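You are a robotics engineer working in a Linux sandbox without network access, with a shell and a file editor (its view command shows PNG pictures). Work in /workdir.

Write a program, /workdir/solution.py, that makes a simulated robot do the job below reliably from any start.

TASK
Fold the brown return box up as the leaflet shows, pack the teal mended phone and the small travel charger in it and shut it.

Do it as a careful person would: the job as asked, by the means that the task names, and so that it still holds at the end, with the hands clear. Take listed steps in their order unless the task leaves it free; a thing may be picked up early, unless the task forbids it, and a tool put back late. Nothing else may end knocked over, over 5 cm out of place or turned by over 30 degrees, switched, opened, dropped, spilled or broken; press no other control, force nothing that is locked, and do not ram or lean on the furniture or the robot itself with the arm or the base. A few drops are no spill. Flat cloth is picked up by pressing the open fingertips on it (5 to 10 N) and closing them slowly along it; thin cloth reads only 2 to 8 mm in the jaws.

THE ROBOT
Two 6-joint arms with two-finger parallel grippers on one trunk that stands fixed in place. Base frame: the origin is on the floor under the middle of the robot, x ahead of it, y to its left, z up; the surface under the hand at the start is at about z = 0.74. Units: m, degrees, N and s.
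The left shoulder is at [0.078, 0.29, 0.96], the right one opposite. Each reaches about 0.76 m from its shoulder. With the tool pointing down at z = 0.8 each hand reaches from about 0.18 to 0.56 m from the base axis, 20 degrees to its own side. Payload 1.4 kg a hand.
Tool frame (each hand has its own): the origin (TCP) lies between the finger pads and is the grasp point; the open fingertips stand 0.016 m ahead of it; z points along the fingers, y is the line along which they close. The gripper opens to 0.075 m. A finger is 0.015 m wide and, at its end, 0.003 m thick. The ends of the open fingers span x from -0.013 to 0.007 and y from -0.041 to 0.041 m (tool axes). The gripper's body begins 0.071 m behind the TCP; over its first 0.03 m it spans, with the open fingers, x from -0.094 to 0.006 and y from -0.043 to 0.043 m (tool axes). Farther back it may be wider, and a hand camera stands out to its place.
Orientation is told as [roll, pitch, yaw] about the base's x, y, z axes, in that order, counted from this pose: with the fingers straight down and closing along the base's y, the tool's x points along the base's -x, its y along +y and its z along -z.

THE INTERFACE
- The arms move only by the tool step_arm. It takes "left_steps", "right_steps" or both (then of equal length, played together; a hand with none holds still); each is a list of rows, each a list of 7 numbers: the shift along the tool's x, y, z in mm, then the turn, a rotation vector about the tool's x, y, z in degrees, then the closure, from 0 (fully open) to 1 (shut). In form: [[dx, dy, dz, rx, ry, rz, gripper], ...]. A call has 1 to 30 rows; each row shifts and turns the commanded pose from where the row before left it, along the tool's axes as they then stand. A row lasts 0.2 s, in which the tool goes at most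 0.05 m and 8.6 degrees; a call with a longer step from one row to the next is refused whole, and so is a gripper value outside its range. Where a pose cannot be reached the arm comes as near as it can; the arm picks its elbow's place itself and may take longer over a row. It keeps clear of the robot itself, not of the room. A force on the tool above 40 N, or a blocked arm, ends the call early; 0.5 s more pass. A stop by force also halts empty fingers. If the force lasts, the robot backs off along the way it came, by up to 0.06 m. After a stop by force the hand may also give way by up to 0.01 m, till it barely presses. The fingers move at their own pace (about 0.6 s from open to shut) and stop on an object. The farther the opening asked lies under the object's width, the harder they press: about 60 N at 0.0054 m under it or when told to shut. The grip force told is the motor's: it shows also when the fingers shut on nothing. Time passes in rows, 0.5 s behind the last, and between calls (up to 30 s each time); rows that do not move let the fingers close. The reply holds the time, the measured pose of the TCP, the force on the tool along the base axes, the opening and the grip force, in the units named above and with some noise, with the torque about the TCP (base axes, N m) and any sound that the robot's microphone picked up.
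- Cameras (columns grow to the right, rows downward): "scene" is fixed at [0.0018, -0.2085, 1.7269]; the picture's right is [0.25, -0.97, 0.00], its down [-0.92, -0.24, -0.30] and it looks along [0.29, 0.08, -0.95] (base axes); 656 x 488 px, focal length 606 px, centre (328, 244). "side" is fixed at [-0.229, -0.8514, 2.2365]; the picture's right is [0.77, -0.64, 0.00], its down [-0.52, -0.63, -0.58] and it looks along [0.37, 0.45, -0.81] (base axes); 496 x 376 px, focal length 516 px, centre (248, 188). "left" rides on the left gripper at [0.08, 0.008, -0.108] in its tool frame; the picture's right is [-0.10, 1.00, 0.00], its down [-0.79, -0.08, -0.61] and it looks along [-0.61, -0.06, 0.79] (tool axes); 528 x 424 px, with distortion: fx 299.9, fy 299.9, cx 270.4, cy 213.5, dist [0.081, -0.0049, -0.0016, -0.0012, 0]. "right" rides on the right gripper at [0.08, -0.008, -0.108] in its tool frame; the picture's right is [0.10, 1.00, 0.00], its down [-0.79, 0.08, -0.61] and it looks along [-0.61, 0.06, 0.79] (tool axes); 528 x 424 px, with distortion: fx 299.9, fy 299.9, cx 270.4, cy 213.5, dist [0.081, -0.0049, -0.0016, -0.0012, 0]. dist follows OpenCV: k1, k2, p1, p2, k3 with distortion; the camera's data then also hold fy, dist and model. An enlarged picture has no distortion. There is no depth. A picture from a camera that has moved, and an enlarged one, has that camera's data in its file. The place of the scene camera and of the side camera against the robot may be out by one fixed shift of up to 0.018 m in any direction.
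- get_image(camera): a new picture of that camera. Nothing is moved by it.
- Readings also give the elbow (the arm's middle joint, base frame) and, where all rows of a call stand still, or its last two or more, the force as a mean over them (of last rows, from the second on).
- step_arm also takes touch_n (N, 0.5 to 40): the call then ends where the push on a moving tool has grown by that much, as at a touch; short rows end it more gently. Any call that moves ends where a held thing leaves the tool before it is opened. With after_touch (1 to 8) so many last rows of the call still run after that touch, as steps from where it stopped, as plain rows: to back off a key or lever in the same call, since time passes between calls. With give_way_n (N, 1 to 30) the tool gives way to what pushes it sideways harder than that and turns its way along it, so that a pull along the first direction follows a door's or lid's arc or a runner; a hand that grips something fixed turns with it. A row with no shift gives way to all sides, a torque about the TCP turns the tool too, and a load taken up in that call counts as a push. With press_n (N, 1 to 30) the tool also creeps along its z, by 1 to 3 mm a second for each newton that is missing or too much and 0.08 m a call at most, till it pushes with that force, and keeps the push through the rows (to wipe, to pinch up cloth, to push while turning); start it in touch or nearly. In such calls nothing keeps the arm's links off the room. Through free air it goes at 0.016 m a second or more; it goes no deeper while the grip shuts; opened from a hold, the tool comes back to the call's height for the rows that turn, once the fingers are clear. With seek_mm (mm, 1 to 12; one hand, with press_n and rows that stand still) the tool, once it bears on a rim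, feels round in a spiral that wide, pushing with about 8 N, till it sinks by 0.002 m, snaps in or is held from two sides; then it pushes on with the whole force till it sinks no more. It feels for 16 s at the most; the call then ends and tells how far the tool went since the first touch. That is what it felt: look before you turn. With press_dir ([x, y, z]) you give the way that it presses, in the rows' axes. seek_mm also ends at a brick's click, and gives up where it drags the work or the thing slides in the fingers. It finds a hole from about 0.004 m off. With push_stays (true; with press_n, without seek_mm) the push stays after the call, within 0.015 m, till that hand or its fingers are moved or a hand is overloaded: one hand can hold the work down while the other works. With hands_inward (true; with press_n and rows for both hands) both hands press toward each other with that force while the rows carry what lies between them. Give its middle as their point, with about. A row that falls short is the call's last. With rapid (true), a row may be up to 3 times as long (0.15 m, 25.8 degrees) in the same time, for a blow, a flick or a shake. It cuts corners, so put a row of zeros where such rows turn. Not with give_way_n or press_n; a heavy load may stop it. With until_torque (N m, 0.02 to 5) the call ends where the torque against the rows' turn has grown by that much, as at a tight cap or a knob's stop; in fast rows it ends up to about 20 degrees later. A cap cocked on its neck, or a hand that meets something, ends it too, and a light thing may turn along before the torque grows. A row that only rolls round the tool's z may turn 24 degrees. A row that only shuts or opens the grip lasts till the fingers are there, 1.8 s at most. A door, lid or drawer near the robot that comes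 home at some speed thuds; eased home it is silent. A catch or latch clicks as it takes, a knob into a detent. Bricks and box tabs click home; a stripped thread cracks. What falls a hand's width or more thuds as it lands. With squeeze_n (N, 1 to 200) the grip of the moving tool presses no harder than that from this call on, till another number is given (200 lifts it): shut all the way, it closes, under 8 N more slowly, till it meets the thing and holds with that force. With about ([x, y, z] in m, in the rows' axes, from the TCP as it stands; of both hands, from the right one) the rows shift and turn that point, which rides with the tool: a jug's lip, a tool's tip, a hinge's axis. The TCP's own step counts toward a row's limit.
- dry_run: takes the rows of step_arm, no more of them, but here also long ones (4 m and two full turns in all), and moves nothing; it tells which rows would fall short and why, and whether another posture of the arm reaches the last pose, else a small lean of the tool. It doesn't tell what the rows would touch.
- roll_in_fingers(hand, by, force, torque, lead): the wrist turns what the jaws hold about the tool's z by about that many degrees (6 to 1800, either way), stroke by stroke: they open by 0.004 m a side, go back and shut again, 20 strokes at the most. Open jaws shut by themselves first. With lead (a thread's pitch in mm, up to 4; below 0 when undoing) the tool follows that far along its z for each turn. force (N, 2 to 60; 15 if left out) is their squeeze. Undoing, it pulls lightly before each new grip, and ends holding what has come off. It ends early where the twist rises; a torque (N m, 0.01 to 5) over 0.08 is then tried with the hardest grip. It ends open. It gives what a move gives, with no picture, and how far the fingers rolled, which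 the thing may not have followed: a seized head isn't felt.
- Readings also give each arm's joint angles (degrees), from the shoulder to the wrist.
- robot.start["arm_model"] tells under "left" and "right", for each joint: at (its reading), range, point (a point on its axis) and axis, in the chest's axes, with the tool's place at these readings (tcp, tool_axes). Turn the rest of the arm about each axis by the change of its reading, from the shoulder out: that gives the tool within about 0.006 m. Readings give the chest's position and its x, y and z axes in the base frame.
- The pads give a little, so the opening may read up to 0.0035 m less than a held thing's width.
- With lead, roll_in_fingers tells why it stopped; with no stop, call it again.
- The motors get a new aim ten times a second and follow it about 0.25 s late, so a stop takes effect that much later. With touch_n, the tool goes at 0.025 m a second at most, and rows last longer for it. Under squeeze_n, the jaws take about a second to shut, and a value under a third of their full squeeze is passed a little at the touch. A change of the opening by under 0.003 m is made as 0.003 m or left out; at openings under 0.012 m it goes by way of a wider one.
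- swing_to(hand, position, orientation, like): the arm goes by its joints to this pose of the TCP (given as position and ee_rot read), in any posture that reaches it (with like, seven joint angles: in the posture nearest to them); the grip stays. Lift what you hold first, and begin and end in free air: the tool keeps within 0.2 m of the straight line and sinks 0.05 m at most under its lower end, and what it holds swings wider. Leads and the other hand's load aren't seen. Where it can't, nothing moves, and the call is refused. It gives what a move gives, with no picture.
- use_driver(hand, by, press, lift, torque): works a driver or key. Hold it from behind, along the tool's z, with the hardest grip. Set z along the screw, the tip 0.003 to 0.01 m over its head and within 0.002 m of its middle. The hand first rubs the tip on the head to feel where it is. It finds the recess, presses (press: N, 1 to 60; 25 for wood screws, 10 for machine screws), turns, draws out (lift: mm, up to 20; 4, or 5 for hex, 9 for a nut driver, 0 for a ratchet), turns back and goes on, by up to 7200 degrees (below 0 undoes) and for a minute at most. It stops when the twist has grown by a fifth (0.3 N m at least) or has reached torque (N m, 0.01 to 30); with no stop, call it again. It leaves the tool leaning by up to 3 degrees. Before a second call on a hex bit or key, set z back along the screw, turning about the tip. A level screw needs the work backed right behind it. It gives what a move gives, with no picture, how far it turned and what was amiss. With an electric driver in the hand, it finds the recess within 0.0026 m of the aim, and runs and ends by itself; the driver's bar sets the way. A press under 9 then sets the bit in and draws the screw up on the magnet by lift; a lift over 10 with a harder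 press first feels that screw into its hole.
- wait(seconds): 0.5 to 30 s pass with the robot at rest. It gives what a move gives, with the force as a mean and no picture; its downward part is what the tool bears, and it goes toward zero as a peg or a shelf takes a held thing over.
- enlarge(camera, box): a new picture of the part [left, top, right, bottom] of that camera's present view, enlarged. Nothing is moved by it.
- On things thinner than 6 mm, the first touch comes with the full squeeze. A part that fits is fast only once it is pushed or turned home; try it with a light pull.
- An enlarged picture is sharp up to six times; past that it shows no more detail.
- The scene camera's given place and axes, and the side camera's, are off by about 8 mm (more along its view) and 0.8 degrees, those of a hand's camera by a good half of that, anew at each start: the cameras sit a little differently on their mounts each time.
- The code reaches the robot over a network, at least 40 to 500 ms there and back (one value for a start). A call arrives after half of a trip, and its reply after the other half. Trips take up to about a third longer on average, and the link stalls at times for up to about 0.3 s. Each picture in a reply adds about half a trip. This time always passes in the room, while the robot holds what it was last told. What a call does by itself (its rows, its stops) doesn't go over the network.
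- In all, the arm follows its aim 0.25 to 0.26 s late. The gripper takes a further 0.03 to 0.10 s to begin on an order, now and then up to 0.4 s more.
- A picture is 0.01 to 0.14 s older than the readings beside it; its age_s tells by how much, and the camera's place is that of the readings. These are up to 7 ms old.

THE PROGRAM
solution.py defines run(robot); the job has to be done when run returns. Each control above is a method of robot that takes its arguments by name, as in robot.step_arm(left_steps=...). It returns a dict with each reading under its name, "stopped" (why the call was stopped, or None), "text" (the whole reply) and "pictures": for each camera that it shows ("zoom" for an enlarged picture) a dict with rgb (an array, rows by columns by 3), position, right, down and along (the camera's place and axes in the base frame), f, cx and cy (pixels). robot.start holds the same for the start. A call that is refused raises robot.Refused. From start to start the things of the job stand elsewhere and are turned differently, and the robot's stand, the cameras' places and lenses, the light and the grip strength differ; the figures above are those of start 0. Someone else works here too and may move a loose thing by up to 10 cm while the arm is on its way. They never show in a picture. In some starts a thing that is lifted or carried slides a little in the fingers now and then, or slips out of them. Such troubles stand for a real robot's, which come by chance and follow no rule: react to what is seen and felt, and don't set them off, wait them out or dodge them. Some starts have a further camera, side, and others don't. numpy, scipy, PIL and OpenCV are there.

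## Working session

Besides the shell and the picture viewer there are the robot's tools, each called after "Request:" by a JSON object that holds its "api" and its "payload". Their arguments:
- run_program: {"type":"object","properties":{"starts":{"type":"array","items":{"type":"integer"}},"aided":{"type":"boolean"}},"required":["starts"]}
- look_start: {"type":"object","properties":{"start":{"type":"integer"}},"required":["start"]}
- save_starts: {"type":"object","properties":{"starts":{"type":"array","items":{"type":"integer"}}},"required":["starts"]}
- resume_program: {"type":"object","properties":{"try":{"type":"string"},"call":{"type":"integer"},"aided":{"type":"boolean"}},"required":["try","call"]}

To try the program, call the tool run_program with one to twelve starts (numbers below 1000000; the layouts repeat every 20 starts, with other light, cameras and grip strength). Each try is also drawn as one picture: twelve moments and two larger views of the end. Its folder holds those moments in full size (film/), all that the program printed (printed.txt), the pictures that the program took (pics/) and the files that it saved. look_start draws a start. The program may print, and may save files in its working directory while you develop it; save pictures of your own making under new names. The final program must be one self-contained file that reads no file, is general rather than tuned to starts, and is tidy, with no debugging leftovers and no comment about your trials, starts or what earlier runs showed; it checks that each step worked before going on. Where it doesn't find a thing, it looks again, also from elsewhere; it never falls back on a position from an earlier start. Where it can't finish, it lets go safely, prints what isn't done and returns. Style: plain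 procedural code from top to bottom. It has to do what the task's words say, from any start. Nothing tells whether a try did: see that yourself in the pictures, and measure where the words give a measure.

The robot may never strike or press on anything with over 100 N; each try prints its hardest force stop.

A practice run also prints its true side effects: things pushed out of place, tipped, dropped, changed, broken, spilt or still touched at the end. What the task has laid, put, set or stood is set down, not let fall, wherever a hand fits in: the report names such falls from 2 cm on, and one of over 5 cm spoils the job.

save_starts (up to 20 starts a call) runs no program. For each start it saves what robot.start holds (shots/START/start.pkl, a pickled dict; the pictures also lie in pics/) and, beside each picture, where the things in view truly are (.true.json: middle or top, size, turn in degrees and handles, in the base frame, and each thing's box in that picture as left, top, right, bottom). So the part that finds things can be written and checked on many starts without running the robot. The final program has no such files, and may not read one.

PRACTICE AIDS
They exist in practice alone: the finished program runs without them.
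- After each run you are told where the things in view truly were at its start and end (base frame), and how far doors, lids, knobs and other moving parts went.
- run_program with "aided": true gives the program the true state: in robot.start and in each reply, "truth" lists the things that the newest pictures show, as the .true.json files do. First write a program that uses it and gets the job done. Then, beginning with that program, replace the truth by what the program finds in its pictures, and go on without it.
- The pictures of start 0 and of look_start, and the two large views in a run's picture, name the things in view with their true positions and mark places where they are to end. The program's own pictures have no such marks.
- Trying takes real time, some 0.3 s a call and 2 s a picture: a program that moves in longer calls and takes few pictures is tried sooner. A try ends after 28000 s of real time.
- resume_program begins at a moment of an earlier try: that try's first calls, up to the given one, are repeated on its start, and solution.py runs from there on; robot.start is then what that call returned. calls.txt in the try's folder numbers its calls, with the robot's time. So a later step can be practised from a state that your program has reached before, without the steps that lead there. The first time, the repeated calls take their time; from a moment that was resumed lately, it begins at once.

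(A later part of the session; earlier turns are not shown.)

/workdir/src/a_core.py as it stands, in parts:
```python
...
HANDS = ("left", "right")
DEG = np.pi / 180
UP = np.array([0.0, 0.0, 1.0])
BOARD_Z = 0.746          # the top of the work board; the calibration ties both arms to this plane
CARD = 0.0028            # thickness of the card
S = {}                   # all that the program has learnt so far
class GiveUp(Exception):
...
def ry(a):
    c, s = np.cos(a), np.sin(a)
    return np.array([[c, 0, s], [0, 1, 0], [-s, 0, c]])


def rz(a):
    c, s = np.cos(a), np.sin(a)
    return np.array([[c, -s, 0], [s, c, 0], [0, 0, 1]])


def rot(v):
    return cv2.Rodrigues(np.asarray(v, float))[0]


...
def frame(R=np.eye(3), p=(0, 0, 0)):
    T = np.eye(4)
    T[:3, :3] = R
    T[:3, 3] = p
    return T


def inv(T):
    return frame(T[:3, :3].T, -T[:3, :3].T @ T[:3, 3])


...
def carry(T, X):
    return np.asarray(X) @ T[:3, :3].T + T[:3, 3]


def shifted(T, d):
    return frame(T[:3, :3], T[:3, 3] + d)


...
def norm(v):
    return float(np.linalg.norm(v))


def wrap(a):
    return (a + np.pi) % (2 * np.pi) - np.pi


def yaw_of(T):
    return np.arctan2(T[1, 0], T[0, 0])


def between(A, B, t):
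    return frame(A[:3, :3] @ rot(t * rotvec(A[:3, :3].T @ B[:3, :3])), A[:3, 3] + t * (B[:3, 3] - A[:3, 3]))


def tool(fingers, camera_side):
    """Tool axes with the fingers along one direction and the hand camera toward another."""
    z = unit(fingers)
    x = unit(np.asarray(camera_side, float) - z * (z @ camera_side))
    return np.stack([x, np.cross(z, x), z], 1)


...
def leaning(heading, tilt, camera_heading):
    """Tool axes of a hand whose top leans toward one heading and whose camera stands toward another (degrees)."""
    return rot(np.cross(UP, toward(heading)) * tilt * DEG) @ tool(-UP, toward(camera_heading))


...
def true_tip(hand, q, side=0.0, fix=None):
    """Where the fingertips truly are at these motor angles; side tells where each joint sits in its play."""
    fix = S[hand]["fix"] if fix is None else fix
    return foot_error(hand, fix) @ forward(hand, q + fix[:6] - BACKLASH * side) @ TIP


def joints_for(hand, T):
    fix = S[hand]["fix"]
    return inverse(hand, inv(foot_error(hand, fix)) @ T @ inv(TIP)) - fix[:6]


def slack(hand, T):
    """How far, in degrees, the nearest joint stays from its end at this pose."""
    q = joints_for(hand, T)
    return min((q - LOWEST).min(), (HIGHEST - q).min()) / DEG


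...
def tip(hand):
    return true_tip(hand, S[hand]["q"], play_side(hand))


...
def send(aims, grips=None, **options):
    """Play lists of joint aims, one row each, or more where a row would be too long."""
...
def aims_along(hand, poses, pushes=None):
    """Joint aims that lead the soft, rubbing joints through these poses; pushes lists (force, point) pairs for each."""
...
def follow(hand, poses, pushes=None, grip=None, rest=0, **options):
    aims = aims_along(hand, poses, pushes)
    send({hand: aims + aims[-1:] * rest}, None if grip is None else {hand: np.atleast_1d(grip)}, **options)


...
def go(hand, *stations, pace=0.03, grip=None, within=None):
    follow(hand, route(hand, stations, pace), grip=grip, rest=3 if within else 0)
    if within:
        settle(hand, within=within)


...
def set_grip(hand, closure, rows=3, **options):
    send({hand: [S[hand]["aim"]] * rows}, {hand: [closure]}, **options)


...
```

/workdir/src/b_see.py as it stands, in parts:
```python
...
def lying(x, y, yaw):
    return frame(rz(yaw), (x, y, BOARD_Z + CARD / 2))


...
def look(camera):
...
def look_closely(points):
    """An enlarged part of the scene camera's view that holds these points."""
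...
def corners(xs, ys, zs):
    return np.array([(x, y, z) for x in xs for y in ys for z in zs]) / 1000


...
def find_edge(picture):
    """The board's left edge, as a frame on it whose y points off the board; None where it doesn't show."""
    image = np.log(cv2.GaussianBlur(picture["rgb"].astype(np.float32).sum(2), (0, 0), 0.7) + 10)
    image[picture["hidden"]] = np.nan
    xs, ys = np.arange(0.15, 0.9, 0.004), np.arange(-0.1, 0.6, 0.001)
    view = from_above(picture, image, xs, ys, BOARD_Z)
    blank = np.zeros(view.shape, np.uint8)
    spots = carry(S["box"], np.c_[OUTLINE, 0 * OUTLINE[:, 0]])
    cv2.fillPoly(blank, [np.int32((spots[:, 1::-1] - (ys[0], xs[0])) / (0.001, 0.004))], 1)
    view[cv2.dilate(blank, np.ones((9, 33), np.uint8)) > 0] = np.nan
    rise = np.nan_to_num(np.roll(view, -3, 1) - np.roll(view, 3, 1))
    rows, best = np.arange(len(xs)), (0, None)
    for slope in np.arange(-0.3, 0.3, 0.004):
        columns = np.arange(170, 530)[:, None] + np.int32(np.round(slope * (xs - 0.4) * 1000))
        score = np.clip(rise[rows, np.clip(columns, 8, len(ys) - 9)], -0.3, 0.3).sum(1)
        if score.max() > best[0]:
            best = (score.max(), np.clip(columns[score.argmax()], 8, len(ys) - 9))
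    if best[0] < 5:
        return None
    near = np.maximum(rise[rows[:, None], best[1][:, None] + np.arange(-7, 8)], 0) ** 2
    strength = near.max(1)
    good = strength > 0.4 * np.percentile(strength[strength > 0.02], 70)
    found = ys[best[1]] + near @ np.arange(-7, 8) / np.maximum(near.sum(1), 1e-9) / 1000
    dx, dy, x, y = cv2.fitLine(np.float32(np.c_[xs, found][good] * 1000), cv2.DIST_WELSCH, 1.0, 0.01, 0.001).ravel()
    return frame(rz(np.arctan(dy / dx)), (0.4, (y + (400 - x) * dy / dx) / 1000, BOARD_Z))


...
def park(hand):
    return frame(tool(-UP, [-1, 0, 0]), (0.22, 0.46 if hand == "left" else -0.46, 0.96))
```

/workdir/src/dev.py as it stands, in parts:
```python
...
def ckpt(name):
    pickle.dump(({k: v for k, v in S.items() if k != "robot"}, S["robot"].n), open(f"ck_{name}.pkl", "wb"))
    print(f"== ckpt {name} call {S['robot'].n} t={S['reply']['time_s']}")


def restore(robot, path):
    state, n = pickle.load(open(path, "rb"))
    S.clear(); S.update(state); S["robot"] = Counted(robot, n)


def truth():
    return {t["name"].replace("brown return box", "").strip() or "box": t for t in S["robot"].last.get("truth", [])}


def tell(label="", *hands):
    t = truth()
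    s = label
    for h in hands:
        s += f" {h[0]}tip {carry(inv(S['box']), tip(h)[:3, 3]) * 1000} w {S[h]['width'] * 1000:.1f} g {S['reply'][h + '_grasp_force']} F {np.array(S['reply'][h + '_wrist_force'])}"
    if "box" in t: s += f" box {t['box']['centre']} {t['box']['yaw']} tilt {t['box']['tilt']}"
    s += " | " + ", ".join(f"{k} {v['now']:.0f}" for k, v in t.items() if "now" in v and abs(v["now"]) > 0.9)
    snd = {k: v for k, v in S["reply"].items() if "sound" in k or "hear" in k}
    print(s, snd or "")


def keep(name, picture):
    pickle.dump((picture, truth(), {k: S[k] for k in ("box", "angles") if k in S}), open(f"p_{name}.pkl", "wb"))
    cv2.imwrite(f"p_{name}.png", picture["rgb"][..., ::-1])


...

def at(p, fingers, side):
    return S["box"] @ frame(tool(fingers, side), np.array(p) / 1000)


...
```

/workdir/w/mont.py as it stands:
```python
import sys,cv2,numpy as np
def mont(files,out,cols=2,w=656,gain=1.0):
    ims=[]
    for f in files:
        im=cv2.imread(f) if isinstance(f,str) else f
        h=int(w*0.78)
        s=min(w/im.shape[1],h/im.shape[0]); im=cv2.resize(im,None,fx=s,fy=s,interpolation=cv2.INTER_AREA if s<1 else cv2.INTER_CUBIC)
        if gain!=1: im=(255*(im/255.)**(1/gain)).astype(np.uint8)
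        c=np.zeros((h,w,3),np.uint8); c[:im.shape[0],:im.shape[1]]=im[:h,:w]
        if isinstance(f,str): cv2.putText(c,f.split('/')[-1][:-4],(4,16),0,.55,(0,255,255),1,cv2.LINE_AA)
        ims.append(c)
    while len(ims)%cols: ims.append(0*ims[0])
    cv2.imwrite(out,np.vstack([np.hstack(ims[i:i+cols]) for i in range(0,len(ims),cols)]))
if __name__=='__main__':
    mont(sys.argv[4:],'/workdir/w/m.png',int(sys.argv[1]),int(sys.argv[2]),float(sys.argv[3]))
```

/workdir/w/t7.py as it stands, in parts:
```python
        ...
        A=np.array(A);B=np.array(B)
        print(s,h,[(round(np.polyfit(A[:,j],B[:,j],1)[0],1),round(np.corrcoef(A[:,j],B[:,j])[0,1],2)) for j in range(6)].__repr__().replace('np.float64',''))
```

View /workdir/w/m.png

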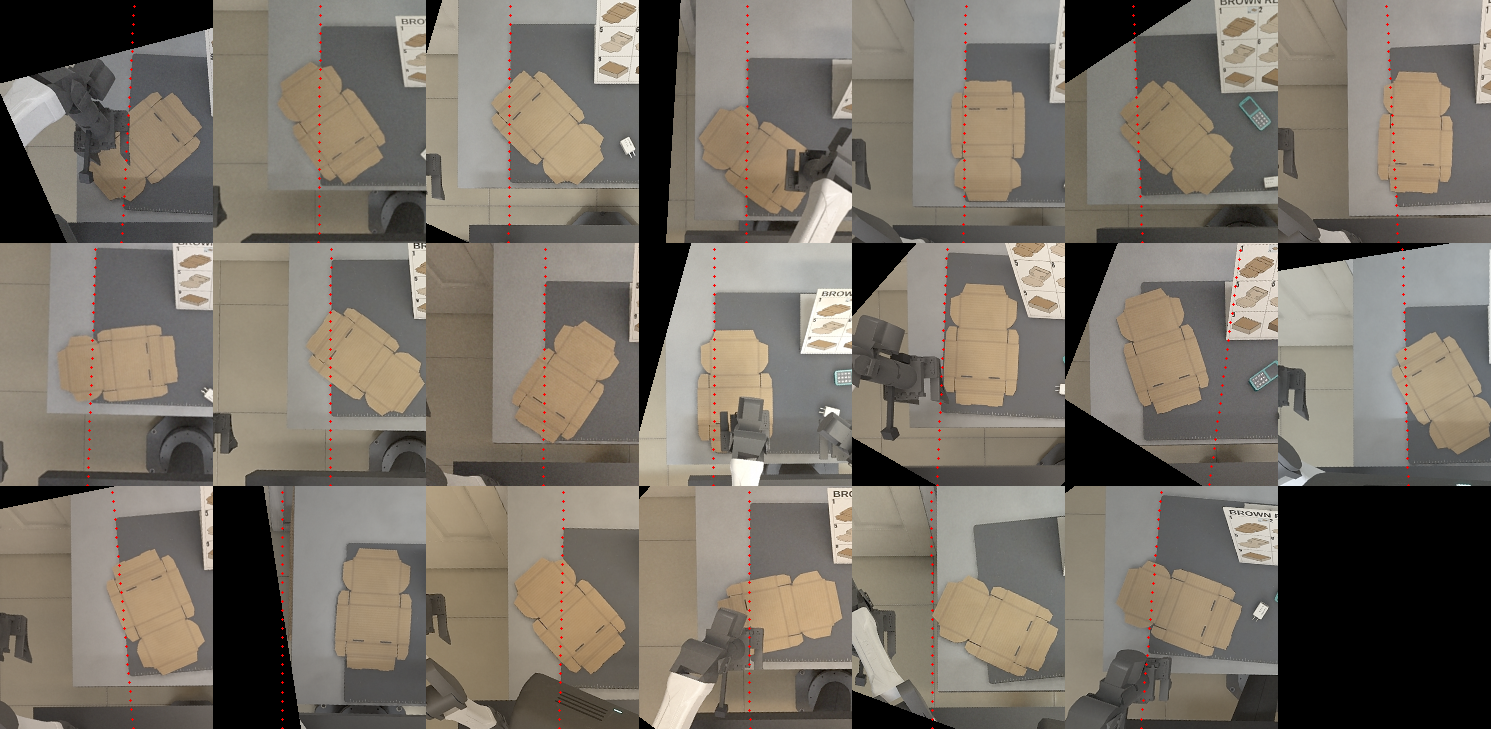

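```bash
cd /workdir && python3 - <<'E'
s=open('src/b_see.py').read()
s=s.replace('''    rows, best = np.arange(len(xs)), (0, None)
''','''    board = np.nanmedian(view[38:90, :int((S["box"][1, 3] - ys[0]) * 1000)])
    step = np.nan_to_num(np.roll(view, -20, 1) - np.roll(view, 20, 1))
    dark = np.maximum(np.roll(view, 20, 1), np.roll(view, 40, 1)) < board + 0.25
    rise = np.clip(rise, 0, None) * ((step > 0.2) & dark)
    rows, best = np.arange(len(xs)), (0, None)
''').replace("np.clip(rise[rows, np.clip(columns, 8, len(ys) - 9)], -0.3, 0.3).sum(1)","np.minimum(rise[rows, np.clip(columns, 8, len(ys) - 9)], 0.4).sum(1)").replace("np.maximum(rise[rows[:, None], best[1][:, None] + np.arange(-7, 8)], 0) ** 2","rise[rows[:, None], best[1][:, None] + np.arange(-7, 8)] ** 2").replace("    if best[0] < 5:\n","    print(round(float(best[0]),1),end=' ')\n    if best[0] < 5:\n")
open('src/b_see.py','w').write(s)
E
./mk.sh a_core.py b_see.py dev.py e_cal.py x.py; python3 w/t14.py | sed 's/np.float64//' | paste - -; sed -i "/print(round(float(best\[0\]),1),end=' ')/d" src/b_see.py
```

```text
12.2 0 (182, (-3.1)) 	10.1 1 (248, (-0.3)) 
19.7 2 (325, (-0.3)) 	13.8 3 (243, (-0.1)) true 240 0 near 199
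10.9 4 (228, (-0.6)) 	18.6 5 (356, (2.2)) 
9.4 6 (217, (2.9)) 	24.9 7 (300, (-2.0)) 
19.5 8 (211, (-0.1)) 	15.2 9 (211, (-0.7)) 
10.4 10 (352, (-0.2)) true 355 -1 near 222	12.5 11 (306, (-2.5)) 
7.4 12 (344, (0.4)) 	19.9 13 (177, (1.3)) true 185 1 near 191
13.1 14 (186, (4.9)) 	9.4 15 (167, (-0.9)) true 191 0 near 193
9.0 16 (154, (-1.0)) true 137 -1 near 225	22.9 17 (234, (0.1)) 
17.3 18 (165, (5.8)) true 161 5 near 257	20.3 19 (323, (-4.8)) 
```

```bash
cd /workdir && python3 w/mont.py 2 650 1.0 runs/012_start6/p_back.png runs/012_start6/p_b130.png
```

```text
(no output)
```

View /workdir/w/m.png

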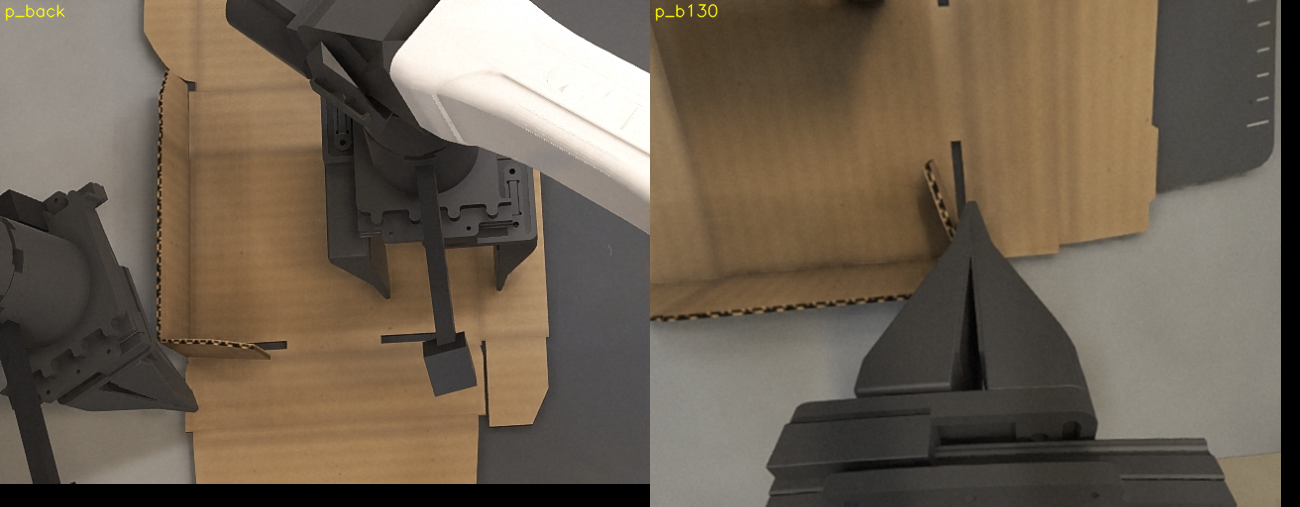

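```bash
cd /workdir && cat > src/c_box.py <<'E'


# ---------------------------------------------------------------- the folding box

# Each panel's parent, the middle of its crease (mm) and the way in which it lies from there.
CREASES = {"front": ("base", (0, -61.6), (0, -1)), "top": ("front", (0, -100.7), (0, -1)), "inner": ("top", (0, -107.7), (0, -1)),
           "back": ("base", (0, 61.6), (0, 1)), "lid": ("back", (0, 100.5), (0, 1)), "flap": ("lid", (0, 213.6), (0, 1))}
SIDES = {"left": -1, "right": 1}
for side, s in SIDES.items():
    CREASES[side + " side"] = ("base", (s * 81.5, 0), (s, 0))
    CREASES[side + " front ear"] = (side + " side", (s * 101.9, -58.1), (0, -1))
    CREASES[side + " back ear"] = (side + " side", (s * 101.9, 58.1), (0, 1))
    CREASES[side + " wing"] = ("lid", (s * 77, 160), (s, 0))


def flat_crease(name):
    _, middle, way = CREASES[name]
    return frame(rz(np.arctan2(way[1], way[0])), (middle[0] / 1000, middle[1] / 1000, 0))


def placed(name, box=None, angles=None):
    """The move that takes a panel from the flat blank's axes to where it is in the room."""
    box, angles = S["box"] if box is None else box, S["angles"] if angles is None else angles
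    if name == "base":
        return box
    return crease(name, box, angles) @ frame(ry(-angles[name] * DEG)) @ inv(flat_crease(name))


def crease(name, box=None, angles=None):
    """A crease's frame: x where its panel would lie unfolded, y along it, z toward the inside of the box."""
    return placed(CREASES[name][0], box, angles) @ flat_crease(name)


def spot(u, v, z=0.0):
    return carry(S["box"], np.array([u, v, z]) / 1000)


def heading(v):
    return np.arctan2(v[1], v[0]) / DEG
E
cat > src/d_move.py <<'E'


# ---------------------------------------------------------------- ways of touching

def finger_corners(depth):
    """Corners of the shut fingers, from their end back to this depth (m)."""
    return np.vstack([corners((-6 - 0.9 * d, 6), (-2.3 - 0.18 * d, 2.3 + 0.18 * d), (-d,)) for d in (0, depth * 1000)])


def touching(R, point, way, depth=0.0):
    """The pose in which the shut fingers, coming along this way, just reach the plane through the point."""
    return frame(R, point - way * ((finger_corners(depth) @ R.T @ way).max() - 0.0007))


def drawn_back(T, distance):
    return T @ frame(p=(0, 0, -distance))


def least_slack(hand, poses):
    return min(slack(hand, T) for T in poses)


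def best_of(hand, plans, enough=6):
    """The first of these lists of poses that keeps the joints well off their ends, else the one that comes nearest."""
    plans = list(plans)
    slacks = [min(least_slack(hand, poses), enough) for poses in plans]
    if max(slacks) < -1:
        raise GiveUp(f"the {hand} hand cannot reach its work")
    return plans[int(np.argmax(slacks))]


def travel(hand, *stations, grip=None):
    """Go through free air; the wrist turns joint by joint, so that it stays within its range."""
    poses, last = [], tip(hand)
    for T in stations:
        a, b = joints_for(hand, last), joints_for(hand, T)
        n = int(max(np.abs(b - a).max() / (7 * DEG), norm(T[:3, 3] - last[:3, 3]) / 0.035)) + 1
        for t in np.arange(1, n + 1) / n:
            P = true_tip(hand, a + t * (b - a))
            poses.append(shifted(P, UP * max(0, last[2, 3] + t * (T[2, 3] - last[2, 3]) - P[2, 3])))
        last = T
    follow(hand, poses, grip=grip)


def above(T, height):
    return shifted(T, UP * max(0, BOARD_Z + height - T[2, 3]))


def come_to(hand, T, grip, height=0.09, within=0.0015):
    """Rise, cross over and come down on T."""
    go(hand, above(tip(hand), height))
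    travel(hand, above(T, height), grip=grip)
    go(hand, T, pace=0.02, within=within)


def withdraw(hand, grip=None):
    go(hand, above(tip(hand), 0.12))
    travel(hand, park(hand), grip=grip)


def pin(hand, point, leans, force=18):
    """Hold the card down at this point with the shut fingers."""
    poses = best_of(hand, ([shifted(touching(R, point, -UP), UP * z) for z in (0.008, 0, 0.07)] for R in leans))
    come_to(hand, poses[0], 1.0, 0.07, 0.002)
    forces = np.r_[0, 0, 0, np.linspace(2, force, 6)]
    way = [between(poses[0], poses[1], min(1, (i + 1) / 3)) for i in range(len(forces))]
    follow(hand, way, [[(-UP * f, None)] for f in forces], rest=2)
    S[hand]["press"] = force


def unpin(hand):
    T = tip(hand)
    forces = np.r_[np.linspace(S[hand]["press"], 0, 5)[1:], 0, 0]
    follow(hand, [shifted(T, UP * z) for z in (0.001, 0.001, 0.002, 0.003, 0.01, 0.02)], [[(-UP * f, None)] for f in forces])


def arc(H, R, angles, radii, along=0.0, depth=0.0):
    """Poses of the shut fingers against a panel's outer face as it turns about the crease H, and the face's normals."""
    poses, normals = [], []
    for angle, radius in zip(angles, np.broadcast_to(radii, len(angles))):
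        P = H @ frame(ry(-angle * DEG))
        poses.append(touching(R, carry(P, (radius, along, -CARD / 2)), P[:3, 2], depth))
        normals.append(P[:3, 2])
    return poses, normals


def leans_of(hand, way, tilts):
    """Tool axes that lean toward this heading with the fingers closing that way, or turned a little from it."""
    return [leaning(way + off, tilt, way + off + (90 if hand == "left" else -90))
            for tilt in tilts for off in (0, -15, 15, -28)]
E
cat > src/f_fold.py <<'E'


# ---------------------------------------------------------------- the steps of the leaflet

def slide_path(start, end, about):
    """Box poses from one to the other, turning about a point of the box."""
    turn = wrap(yaw_of(end) - yaw_of(start))
    a, b = carry(start, about), carry(end, about)
    n = int(max(abs(turn) / (4 * DEG), norm(b - a) / 0.008)) + 1
    return [frame(rz(yaw_of(start) + t * turn), a + t * (b - a)) @ frame(p=-np.asarray(about)) for t in np.linspace(0, 1, n + 1)]


def side_at_edge():
    return "left" if S["box"][1, 0] < 0 else "right"


def first_station():
    """Where the flat blank lies along the board's left edge with one side jutting over it."""
    lid_away = (S["edge"][:3, 0] @ S["box"][:3, 1]) > 0
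    return shifted(S["edge"] @ frame(rz((-90 if lid_away else 90) * DEG), (-0.03 if lid_away else 0, -0.094, 0)), UP * CARD / 2)


def drag_by_slot(goal):
    """Put one fingertip into a slot and draw the flat blank along by it."""
    width, play = 0.05, 8.5 * DEG
    inward = -np.sign(goal[:3, 0] @ S["edge"][:3, 1])
    before = goal @ frame(p=(-inward * 0.03, 0, 0))
    way = slide_path(S["box"], before, (0, 0.04, 0))
    share = np.r_[np.linspace(0, 1, len(way)), np.ones(6)]
    way += [between(before, goal, t) for t in np.linspace(0, 1, 7)[1:]]

    def plan(slot, camera, roll):
        R = tool((0, np.sin(roll), -np.cos(roll)), (camera, 0, 0))
        hold = frame(R, np.sign(roll) * np.array([0, np.cos(roll), np.sin(roll)]) * (width / 2 + 0.0012))
        seek = [(-0.049, 0.006)] + [(-0.049, z) for z in (0.003, 0.0005, -0.001)] + [(v, -0.002) for v in np.arange(-0.0505, -0.061, -0.0015)]
        seek += [(-0.058, -0.0035), (-0.0556, -0.004)]
        return [S["box"] @ frame(p=(slot, v, z)) @ hold for v, z in seek] + [
            B @ frame(rz(-inward * play * t), (slot + inward * 0.0123 * t, -0.0556, -0.004)) @ hold for B, t in zip(way, share)]

    poses = best_of("left", (plan(inward * s * 0.045, camera, roll * DEG) for roll in (8, -8, 15, -15, 22, -22) for s in (1, -1) for camera in (1, -1)))
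    come_to("left", poses[0], closure(width), within=0.001)
    follow("left", poses[1:], rest=2)
    go("left", above(tip("left"), 0.03), pace=0.008)
    withdraw("left")


def fold_up(hand, name, R, along=0.0):
    """From under its edge, turn a side up and well past upright, since it springs back."""
    angles = np.arange(10, 141, 5)
    H = crease(name)
    poses, normals = arc(H, R, angles, np.interp(angles, (40, 90), (0.031, 0.028)), along)
    pushes = [[(n * 4 - H[:3, 0] * np.interp(a, (20, 60), (2, 0)), None)] for a, n in zip(angles, normals)]
    follow(hand, poses, pushes, rest=3)
    peek(name + " peak", hand)
    go(hand, drawn_back(tip(hand), 0.05), pace=0.006)


def raise_first_side():
    name = side_at_edge() + " side"
    H = crease(name)
    out = heading(H[:3, 0])
    pin("right", carry(H, (-0.07, 0, CARD / 2)), leans_of("right", out + 180, (40, 48, 55)))
    R = leaning(out, 50, out + 90)
    table = [touching(R, carry(H, (r, 0, -CARD / 2 - 0.006)), -UP) for r in (0.054, 0.048, 0.042, 0.037, 0.033, 0.031)]
    come_to("left", shifted(table[0], UP * 0.004), 1.0)
    follow("left", [shifted(table[0], UP * 0.001)] + table, [[(-UP * 0.5 - H[:3, 0] * f, None)] for f in (0, 0, 0.5, 1, 1, 2, 2)], rest=1)
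    peek("under", "left")
    fold_up("left", name, R)
    unpin("right")
    for hand in HANDS:
        withdraw(hand)


def side_holds(name, boxes, along=0.02):
    """Ways for the left hand to hold a standing side by its faces while the box goes through these poses."""
    for lean in (S["angles"][name], 82, 90):
        for camera in (1, -1):
            P = inv(S["box"]) @ placed(name)
            point = carry(P, (np.sign(CREASES[name][2][0]) * 0.1015, along, 0))
            down = -(flat_crease(name) @ frame(ry(-lean * DEG)))[:3, 0]
            hold = frame(tool(down, (0, camera, 0)), point)
            yield [drawn_back(S["box"] @ hold, 0.035)] + [B @ hold for B in boxes]


def take_side(poses):
    come_to("left", poses[0], closure(0.03))
    go("left", poses[1], pace=0.012, within=0.002)
    set_grip("left", 1.0, rows=5, squeeze_n=25)
    if not 0.0004 < S["left"]["width"] < 0.005:
        print("width", S["left"]["width"])


def let_go():
    set_grip("left", closure(0.025), rows=3, squeeze_n=200)
    go("left", drawn_back(tip("left"), 0.04), pace=0.012)


def slip_under(name, R, radius):
    """With the panel's edge held up, bring the right hand's fingertips under it and set them on the board."""
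    H = crease(name)
    way = [touching(R, carry(H, (r, 0, -CARD / 2 + z)), -UP) for r, z in ((radius + 0.03, 0.004), (radius, 0.003), (radius, -0.001))]
    come_to("right", way[0], 1.0)
    go("right", way[1], pace=0.006)
    follow("right", [way[2]] * 2, [[(-UP * f, None)] for f in (2, 4)], rest=1)


def raise_second_side():
    first = side_at_edge() + " side"
    name = "left side" if first == "right side" else "right side"
    H = crease(first)
    tilted = [shifted(H @ frame(ry(a * DEG)) @ inv(H) @ S["box"], UP * a * 0.0006) for a in (0, 3, 6, 9)]
    poses = best_of("left", side_holds(first, tilted))
    take_side(poses)
    follow("left", poses[2:], rest=2)
    peek("tilted", "left")
    out = heading(crease(name)[:3, 0])
    R = leaning(out, 50, out - 90)
    slip_under(name, R, 0.031)
    peek("under", "right")
    follow("left", poses[-2:-3:-1], rest=1)
    let_go()
    peek("let go", "left")
    pin("left", carry(crease(name), (-0.07, 0, CARD / 2)), leans_of("left", out + 180, (25, 35)))
    peek("pinned", "left", "right")
    fold_up("right", name, R)
    unpin("left")
    for hand in HANDS:
        withdraw(hand)
E
python3 - <<'E'
s=open('/workdir/src/dev.py').read()
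s=s[:s.index('def at(p,')]+'''def short(k):
    return {"front wall": "front", "wall top": "top", "inner wall": "inner", "back wall": "back", "lid flap": "flap"}.get(k, k.replace("lid wing", "wing"))


def cheat(name=None):
    """Follow the box by the truth (aided runs only)."""
    p = look_closely(spot(0, 30) + corners((-190, 190), (-190, 190), (0, 40)))
    t = truth()
    if "box" in t:
        T = lying(*t["box"]["centre"][:2], t["box"]["yaw"] * DEG)
        if "gauge" not in S: S["gauge"] = S["box"] @ inv(T)
        S["box"] = S["gauge"] @ T
    for k, v in t.items():
        if "now" in v: S["angles"][short(k)] = v["now"]
    if name:
        keep(name, p); tell(name)


def peek(label, *hands):
    p = look(hands[0])
    t = truth()
    keep(f"{S['robot'].n}_" + label.replace(" ", "_"), p)
    tell(label, *hands)


def closure(width):
    return float(np.clip(1 - width / 0.075, 0, 1))
'''
s=s.replace('''f"{k} {v['now']:.0f}"''','''f"{short(k).replace('left ', 'L').replace('right ', 'R')} {v['now']:.0f}"''')
s=s.replace(''' w {S[h]['width'] * 1000:.1f} g {S['reply'][h + '_grasp_force']} F''',''' w {S[h]['width'] * 1000:.1f} F''')
s=s.replace('''{k: S[k] for k in ("box", "angles") if k in S}''','''{k: S[k] for k in ("box", "angles", "gauge") if k in S}''')
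open('/workdir/src/dev.py','w').write(s)
E
cat > src/x.py <<'E'


def run(robot):
    restore(robot, "/workdir/runs/024_start6/ck_cal.pkl")
    S["angles"] = dict.fromkeys(CREASES, 0.0)
    S["edge"] = find_edge(S["scene"])
    print("edge", S["edge"][:3, 3] * 1000, yaw_of(S["edge"]) / DEG)
    cheat("start")
    goal = first_station()
    drag_by_slot(goal)
    cheat("dragged")
    print("off", (inv(goal) @ S["box"])[:3, 3] * 1000, yaw_of(inv(goal) @ S["box"]) / DEG)
    ckpt("station")
    raise_first_side()
    cheat("side1")
    ckpt("side1")
    raise_second_side()
    cheat("side2")
    ckpt("side2")
E
cat > mk.sh <<'E'
#!/bin/bash
cd /workdir/src; if [ $# = 0 ]; then set a_core.py b_see.py c_box.py d_move.py f_fold.py dev.py e_cal.py x.py; fi; cat "$@" > ../solution.py; python3 -m py_compile ../solution.py
E
./mk.sh
```

```text
(no output)
```

Request:
{"api": "resume_program", "payload": {"try": "024_start6", "call": 34, "aided": true}}

```text
start 6: the program ran to its end; ended at 186 s after 76 calls; force stops 0; side effects: none; picture: runs/025_start6/film.png
truly, at the start (base frame, m): brown return box middle [0.405, 0.143, 0.747], turned -92.0 degrees; teal mended phone middle [0.484, -0.181, 0.754], turned -107.0 degrees; brown return box inside top [0.407, 0.143, 0.749], turned -92.0 degrees; small travel charger middle [0.29, -0.237, 0.757], turned 96.0 degrees; brown return box left front ear middle [0.327, 0.247, 0.747], turned to -0.0 degrees (shut 90.0, open 0.0); brown return box left side middle [0.409, 0.244, 0.747], turned to -0.0 degrees (shut 90.0, open 0.0); brown return box inner wall middle [0.278, 0.148, 0.747], turned to 0.0 degrees (shut 90.0, open 0.0); brown return box left back ear middle [0.489, 0.241, 0.747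], turned to 0.0 degrees (shut 90.0, open 0.0); brown return box wall top middle [0.301, 0.147, 0.747], turned to 0.0 degrees (shut 90.0, open 0.0); brown return box front wall middle [0.324, 0.146, 0.747], turned to -0.0 degrees (shut 90.0, open 0.0)
truly, at the end (base frame, m): brown return box middle [0.376, 0.12, 0.747], turned -90.0 degrees; teal mended phone middle [0.484, -0.181, 0.754], turned -107.0 degrees; brown return box inside top [0.377, 0.12, 0.749], turned -90.0 degrees; small travel charger middle [0.29, -0.237, 0.757], turned 96.0 degrees; brown return box left front ear middle [0.294, 0.21, 0.765], turned to -0.1 degrees (shut 90.0, open 0.0); brown return box left side middle [0.376, 0.21, 0.765], turned to 63.8 degrees (shut 90.0, open 0.0); brown return box left back ear middle [0.457, 0.21, 0.765], turned to -0.0 degrees (shut 90.0, open 0.0); brown return box inner wall middle [0.249, 0.121, 0.748], turned to 0.0 degrees (shut 90.0, open 0.0); brown return box wall top middle [0.272, 0.12, 0.747], turned to 0.0 degrees (shut 90.0, open 0.0); brown return box front wall middle [0.294, 0.12, 0.747], turned to 0.0 degrees (shut 90.0, open 0.0)
truly, parts that move: brown return box left front ear turns from 90 (shut) to 0 (open) degrees: -0 at the start, -0.1 to -0 on the way, -0.1 at the end; brown return box left side turns from 90 (shut) to 0 (open) degrees: -0 at the start, -0 to 133.8 on the way, 63.8 at the end; brown return box inner wall turns from 90 (shut) to 0 (open) degrees: 0 at the start, 0 to 0 on the way, 0 at the end; brown return box left back ear turns from 90 (shut) to 0 (open) degrees: 0 at the start, 0 to 0 on the way, -0 at the end; brown return box wall top turns from 90 (shut) to 0 (open) degrees: 0 at the start, 0 to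 0 on the way, 0 at the end; brown return box front wall turns from 90 (shut) to 0 (open) degrees: -0 at the start, -0 to -0 on the way, 0 at the end; brown return box right front ear turns from 90 (shut) to 0 (open) degrees: -0 at the start, -0 to 0.4 on the way, 0.4 at the end; brown return box right side turns from 90 (shut) to 0 (open) degrees: 0 at the start, 0 to 0.5 on the way, 0 at the end
edge [400.  215.9 746. ] 2.8797392543038196
start box [0.405, 0.143, 0.747] -92.0 tilt 0 |  
dragged box [0.371, 0.118, 0.747] -91.0 tilt 0 |  
off [-0.8  4.6  0. ] -3.6857698547269497
== ckpt station call 46 t=80.9
under ltip [-116.4   -3.6   -6.6] w 0.0 F [0.8 7.2 0.3] box [0.372, 0.117, 0.747] -90.0 tilt 0 |  
left side peak ltip [-63.7  -1.4  14.9] w 0.0 F [0.3 3.3 4.2] box [0.374, 0.115, 0.747] -90.0 tilt 0 | Lside 134 
side1 box [0.374, 0.115, 0.747] -90.0 tilt 0 | Lside 70 
== ckpt side1 call 70 t=124.9
tilted ltip [-93.   18.7  20.7] w 2.4 F [-1.8 -0.2  0. ] box [0.375, 0.118, 0.751] -90.0 tilt 2 | Lside 60 
under rtip [112.9   1.2  -0.4] w 0.0 F [-0.5 -1.3  6.6] box [0.375, 0.118, 0.751] -90.0 tilt 2 | Lside 60 
let go ltip [-107.7   19.8   53.6] w 25.3 F [ 0.5 -0.3 -0.9] box [0.375, 0.119, 0.747] -90.0 tilt 0 | Lside 64 
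pinned ltip [ 7.9 -1.7 -2.2] w 0.0 F [-1.1  1.8 21.8] rtip [112.2   2.   -0.8] w 0.0 F [-2.  -2.4  6.1] box [0.375, 0.119, 0.747] -90.0 tilt 0 | Lside 64 
right side peak rtip [60.9 -4.1  8.4] w 0.0 F [-2.2 -0.6  2. ] box [0.375, 0.12, 0.747] -90.0 tilt 0 | Lside 64 
side2 box [0.376, 0.12, 0.747] -90.0 tilt 0 | Lside 64 
== ckpt side2 call 110 t=185.9
```

```bash
cd /workdir && python3 - <<'E'
s=open('src/f_fold.py').read()
a=s.index('def side_holds')
s=s[:a]+'''def side_holds(name, along):
    """Ways for the left hand to hold a standing side by its faces, in the box's axes."""
    point = carry(placed(name, np.eye(4)), (np.sign(CREASES[name][2][0]) * 0.1035, along, 0))
    for lean in (max(S["angles"][name], 72), 84):
        for camera in (1, -1):
            yield frame(tool(-(flat_crease(name) @ frame(ry(-lean * DEG)))[:3, 0], (0, camera, 0)), point)


def slide_box(goal, holds, width=0.03):
    """Take the box by a standing wall and slide it toward the goal, as far as one hold allows."""
    way = slide_path(S["box"], goal, (0, 0, 0))
    best = (0, None)
    for hold in holds:
        slacks = np.minimum.accumulate([slack("left", T) for T in [drawn_back(way[0] @ hold, 0.04)] + [B @ hold for B in way]])
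        count = (slacks[1:] > 3).sum()
        if count > best[0]:
            best = (count, hold)
    if best[0] < 2:
        raise GiveUp("the left hand cannot take hold of the box")
    poses = [B @ best[1] for B in way[:best[0]]]
    come_to("left", drawn_back(poses[0], 0.035), closure(width))
    go("left", poses[0], pace=0.012, within=0.0015)
    set_grip("left", 1.0, rows=5, squeeze_n=25)
    follow("left", poses[1:], rest=2)
    set_grip("left", closure(width - 0.005), rows=3, squeeze_n=200)
    go("left", drawn_back(tip("left"), 0.04), pace=0.012)
    withdraw("left")


def bring_box(goal, within=0.008, turn=4):
    for _ in range(5):
        off = inv(goal) @ S["box"]
        if norm(off[:2, 3]) < within and abs(yaw_of(off)) < turn * DEG:
            return
        slide_box(goal, [hold for side in SIDES if S["angles"][side + " side"] > 45 for hold in side_holds(side + " side", 0.0)])
        observe("slid")


def station(yaw, x, inside):
    """A pose of the box by the board's left edge: its turn from the edge, its x, and how far in its middle lies."""
    return shifted(S["edge"] @ frame(rz(yaw * DEG), (x - 0.4, -inside, 0)), UP * CARD / 2)


def tip_up(point, R):
    """Press what juts over the board's edge down to the table, so that the blank's other end rises."""
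    T = touching(R, point, -UP)
    come_to("left", shifted(T, UP * 0.005), 1.0)
    follow("left", [shifted(T, -UP * z) for z in (-0.002, 0, 0.002, 0.004, 0.006, 0.007)], [[(-UP * f, None)] for f in (0, 0, 1, 2, 3, 4)], rest=2)
    S["left"]["press"] = 4


def slip_under(name, R, radius):
    """With the panel's edge held up, bring the right hand's fingertips under it and set them on the board."""
    H = crease(name)
    way = [touching(R, carry(H, (r, 0, -CARD / 2 + z)), -UP) for r, z in ((radius + 0.03, 0.004), (radius, 0.003), (radius, -0.001))]
    come_to("right", way[0], 1.0)
    go("right", way[1], pace=0.006)
    follow("right", [way[2]] * 2, [[(-UP * f, None)] for f in (2, 4)], rest=1)


def raise_second_side():
    first = side_at_edge() + " side"
    name = "left side" if first == "right side" else "right side"
    H = crease(name)
    out = heading(H[:3, 0])
    tip_up(carry(crease(first), (-0.009, 0, CARD / 2)), leaning(out + 180, 5, out - 90))
    peek("tipped", "left")
    R = leaning(out, 50, out - 90)
    slip_under(name, R, 0.031)
    peek("under", "right")
    unpin("left")
    pin("left", carry(H, (-0.075, 0, CARD / 2)), leans_of("left", out + 180, (25, 35)))
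    peek("pinned", "left", "right")
    fold_up("right", name, R)
    unpin("left")
    for hand in HANDS:
        withdraw(hand)


def fold_ear(side, end):
    """Sweep an ear round into the box, well past its place."""
    name = f"{side} {end} ear"
    angles = np.arange(-16, 157, 6)
    out, back = crease(side + " side")[:3, 0], S["box"][:3, 1]

    def plan(lean, turn):
        R = rot(np.cross(UP, out) * lean * DEG) @ leaning(heading(back), 20, heading(back) + turn)
        poses, normals = [], []
        for angle in angles:
            H = crease(name, angles={**S["angles"], side + " side": np.interp(angle, (0, 40), (S["angles"][side + " side"], 82))})
            sense = np.sign(H[2, 1])
            pose, normal = arc(H, R, [angle], 0.032, sense * 0.001, 0.015)
            poses, normals = poses + pose, normals + normal
        S["normals"] = normals
        return poses

    poses = best_of("left", (plan(lean, turn) for lean in (10, 0, -8) for turn in (0, 20)))
    come_to("left", poses[0], 1.0, 0.075)
    pushes = [[(n * np.interp(a, (-5, 15), (0, 1.5)), None)] for a, n in zip(angles, S["normals"])]
    follow("left", poses, pushes, rest=3)
    peek(name + " peak", "left")
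    follow("left", poses[-2:12:-1], rest=1)
    go("left", above(tip("left"), 0.06), pace=0.01)


def fold_ears():
    out = heading(-S["box"][:3, 1])
    for end, v in (("back", -30), ("front", -125)):
        pin("right", spot(0, v, 1.4), leans_of("right", out, (48, 55)), 20)
        for side in SIDES:
            fold_ear(side, end)
        unpin("right")
    for hand in HANDS:
        withdraw(hand)
'''
s=s.replace('''    go(hand, drawn_back(tip(hand), 0.05), pace=0.006)
''','''    follow(hand, poses[-2:9:-1], [[(n * np.interp(a, (80, 140), (0, 3)), None)] for a, n in zip(angles[-2:9:-1], normals[-2:9:-1])])
    go(hand, drawn_back(tip(hand), 0.05), pace=0.012)
''')
s=s.replace('''    return shifted(S["edge"] @ frame(rz((-90 if lid_away else 90) * DEG), (-0.03 if lid_away else 0, -0.094, 0)), UP * CARD / 2)''','''    return station(-90, 0.37, 0.094) if lid_away else station(90, 0.4, 0.094)''')
open('src/f_fold.py','w').write(s)
s=open('src/dev.py').read()
s+='''

observe = cheat
'''
open('src/dev.py','w').write(s)
E
cat > src/x.py <<'E'


def run(robot):
    restore(robot, "/workdir/runs/025_start6/ck_side1.pkl")
    bring_box(station(-90, 0.37, 0.045))
    raise_second_side()
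    cheat("side2")
    ckpt("side2")
    bring_box(station(0, 0.35, 0.072))
    ckpt("turned")
    fold_ears()
    cheat("ears")
    ckpt("ears")
E
./mk.sh
```

```text
(no output)
```

Request:
{"api": "resume_program", "payload": {"try": "025_start6", "call": 70, "aided": true}}

```text
start 6: the program crashed; ended at 299 s after 103 calls; force stops 1, the hardest at 41 N; side effects: return box is still touched; return box right back ear is still touched; picture: runs/026_start6/film.png
truly, at the start (base frame, m): brown return box middle [0.405, 0.143, 0.747], turned -92.0 degrees; teal mended phone middle [0.484, -0.181, 0.754], turned -107.0 degrees; brown return box inside top [0.407, 0.143, 0.749], turned -92.0 degrees; small travel charger middle [0.29, -0.237, 0.757], turned 96.0 degrees; brown return box left front ear middle [0.327, 0.247, 0.747], turned to -0.0 degrees (shut 90.0, open 0.0); brown return box left side middle [0.409, 0.244, 0.747], turned to -0.0 degrees (shut 90.0, open 0.0); brown return box inner wall middle [0.278, 0.148, 0.747], turned to 0.0 degrees (shut 90.0, open 0.0); brown return box left back ear middle [0.489, 0.241, 0.747], turned to 0.0 degrees (shut 90.0, open 0.0); brown return box wall top middle [0.301, 0.147, 0.747], turned to 0.0 degrees (shut 90.0, open 0.0); brown return box front wall middle [0.324, 0.146, 0.747], turned to -0.0 degrees (shut 90.0, open 0.0)
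truly, at the end (base frame, m): brown return box middle [0.351, 0.142, 0.748], turned 2.0 degrees; teal mended phone middle [0.484, -0.181, 0.754], turned -107.0 degrees; brown return box inside top [0.351, 0.143, 0.75], turned 2.0 degrees; small travel charger middle [0.29, -0.237, 0.757], turned 96.0 degrees; brown return box right back ear middle [0.449, 0.226, 0.746], turned to -10.5 degrees (shut 90.0, open 0.0); brown return box front wall middle [0.354, 0.06, 0.748], turned to 1.2 degrees (shut 90.0, open 0.0); brown return box wall top middle [0.355, 0.038, 0.748], turned to 0.0 degrees (shut 90.0, open 0.0); brown return box right lid wing middle [0.437, 0.305, 0.748], turned to 0.0 degrees (shut 90.0, open 0.0); brown return box inner wall middle [0.356, 0.015, 0.748], turned to 0.0 degrees (shut 90.0, open 0.0); brown return box right side middle [0.452, 0.145, 0.748], turned to 0.3 degrees (shut 90.0, open 0.0); brown return box left front ear middle [0.264, 0.056, 0.764], turned to -0.1 degrees (shut 90.0, open 0.0); brown return box right front ear middle [0.455, 0.063, 0.748], turned to 1.3 degrees (shut 90.0, open 0.0); brown return box back wall middle [0.348, 0.223, 0.749], turned to -1.3 degrees (shut 90.0, open 0.0); brown return box left side middle [0.26, 0.138, 0.766], turned to 61.3 degrees (shut 90.0, open 0.0); brown return box lid middle [0.346, 0.299, 0.748], turned to -0.9 degrees (shut 90.0, open 0.0); brown return box left back ear middle [0.276, 0.206, 0.776], turned to 65.7 degrees (shut 90.0, open 0.0)
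truly, parts that move: brown return box left front ear turns from 90 (shut) to 0 (open) degrees: -0 at the start, -0.1 to -0 on the way, -0.1 at the end; brown return box left side turns from 90 (shut) to 0 (open) degrees: -0 at the start, -0 to 133.8 on the way, 61.3 at the end; brown return box inner wall turns from 90 (shut) to 0 (open) degrees: 0 at the start, 0 to 0 on the way, 0 at the end; brown return box left back ear turns from 90 (shut) to 0 (open) degrees: 0 at the start, 0 to 141.2 on the way, 65.7 at the end; brown return box wall top turns from 90 (shut) to 0 (open) degrees: 0 at the start, 0 to 0 on the way, 0 at the end; brown return box front wall turns from 90 (shut) to 0 (open) degrees: -0 at the start, -0 to 1.7 on the way, 1.2 at the end; brown return box right side turns from 90 (shut) to 0 (open) degrees: 0 at the start, 0 to 58.2 on the way, 0.3 at the end; brown return box right front ear turns from 90 (shut) to 0 (open) degrees: -0 at the start, -0 to 1.3 on the way, 1.3 at the end
slid box [0.368, 0.166, 0.747] -87.0 tilt 0 | Lside 70 
tipped ltip [-73.9  -2.3  -5.5] w 0.0 F [-0.2  1.2 11.5] box [0.367, 0.166, 0.754] -87.0 tilt 9 | Lside 70, back 2 
under rtip [113.9   0.7  -3.5] w 0.0 F [-1.3 -1.1  5.6] box [0.367, 0.166, 0.754] -87.0 tilt 9 | Lside 70, back 2, Lwing 1 
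pinned ltip [ 3.5 -2.2 -2. ] w 0.0 F [-0.6  1.9 23.2] rtip [113.4   1.8  -3.3] w 0.0 F [-1.4 -3.1  6.1] box [0.368, 0.167, 0.747] -87.0 tilt 0 | Rside 14, Lside 70 
right side peak rtip [80.3 -3.3 -1.9] w 0.0 F [-2.9 -8.1  2.3] box [0.368, 0.17, 0.747] -88.0 tilt 0 | Rside 58, Lside 70 
side2 box [0.369, 0.171, 0.747] -88.0 tilt 0 | Lside 70, Lwing 1 
== ckpt side2 call 123 t=207.4
slid box [0.348, 0.137, 0.748] -10.0 tilt 0 | Lwing 1, Lside 70 
slid box [0.349, 0.136, 0.748] 1.0 tilt 0 | Lwing 1, Lside 70 
== ckpt turned call 154 t=260.1
left back ear peak ltip [-68.9  39.2  22. ] w 0.0 F [ 0.9 -0.5 -1. ] box [0.349, 0.136, 0.747] 1.0 tilt 0 | Lback ear 141, Lside 66, Rside 32, Lwing 1 
Traceback (most recent call last):
  File "solution.py", line 1110, in run
    fold_ears()
    ~~~~~~~~~^^
  File "solution.py", line 972, in fold_ears
    fold_ear(side, end)
    ~~~~~~~~^^^^^^^^^^^
  File "solution.py", line 959, in fold_ear
    come_to("left", poses[0], 1.0, 0.075)
    ~~~~~~~^^^^^^^^^^^^^^^^^^^^^^^^^^^^^^
  File "solution.py", line 750, in come_to
    go(hand, T, pace=0.02, within=within)
    ~~^^^^^^^^^^^^^^^^^^^^^^^^^^^^^^^^^^^
  File "solution.py", line 282, in go
    settle(hand, within=within)
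    ~~~~~~^^^^^^^^^^^^^^^^^^^^^
  File "solution.py", line 275, in settle
    send({hand: [arm["q"] + arm["load"] + np.where(off, lead + error, rest)]})
    ~~~~^^^^^^^^^^^^^^^^^^^^^^^^^^^^^^^^^^^^^^^^^^^^^^^^^^^^^^^^^^^^^^^^^^^^^^
  File "solution.py", line 226, in send
    raise GiveUp(str((reply["stopped"], {k: v for k, v in reply.items() if "out of reach" in k})))
<run_path>.GiveUp: ('stopped in row 1 (left hand): the force on the tool passed its limit at 41 N (the readings are from after the stop); the commanded pose is now the measured one', {})
```

```bash
cd /workdir && cat > src/x.py <<'E'


def fold_up(hand, name, R, along=0.0):
    ckpt("pinned")
    angles = np.arange(10, 141, 5)
    H = crease(name)
    poses, normals = arc(H, R, angles, np.interp(angles, (40, 90), (0.031, 0.028)), along)
    pushes = [[(n * 4 - H[:3, 0] * np.interp(a, (20, 60), (2, 0)), None)] for a, n in zip(angles, normals)]
    aims = aims_along(hand, poses, pushes)
    for i in range(0, len(aims), 3):
        send({hand: aims[i:i + 3]})
        print(angles[i + 2], carry(inv(S["box"]), poses[i + 2][:3, 3]) * 1000, (S[hand]["aim"] - S[hand]["q"]) / DEG, end=" ")
        look(hand); tell("", hand)
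    raise GiveUp()


def run(robot):
    restore(robot, "/workdir/runs/025_start6/ck_side1.pkl")
    bring_box(station(-90, 0.37, 0.045))
    try:
        raise_second_side()
    except GiveUp as e:
        print(e)
E
./mk.sh
```

```text
(no output)
```

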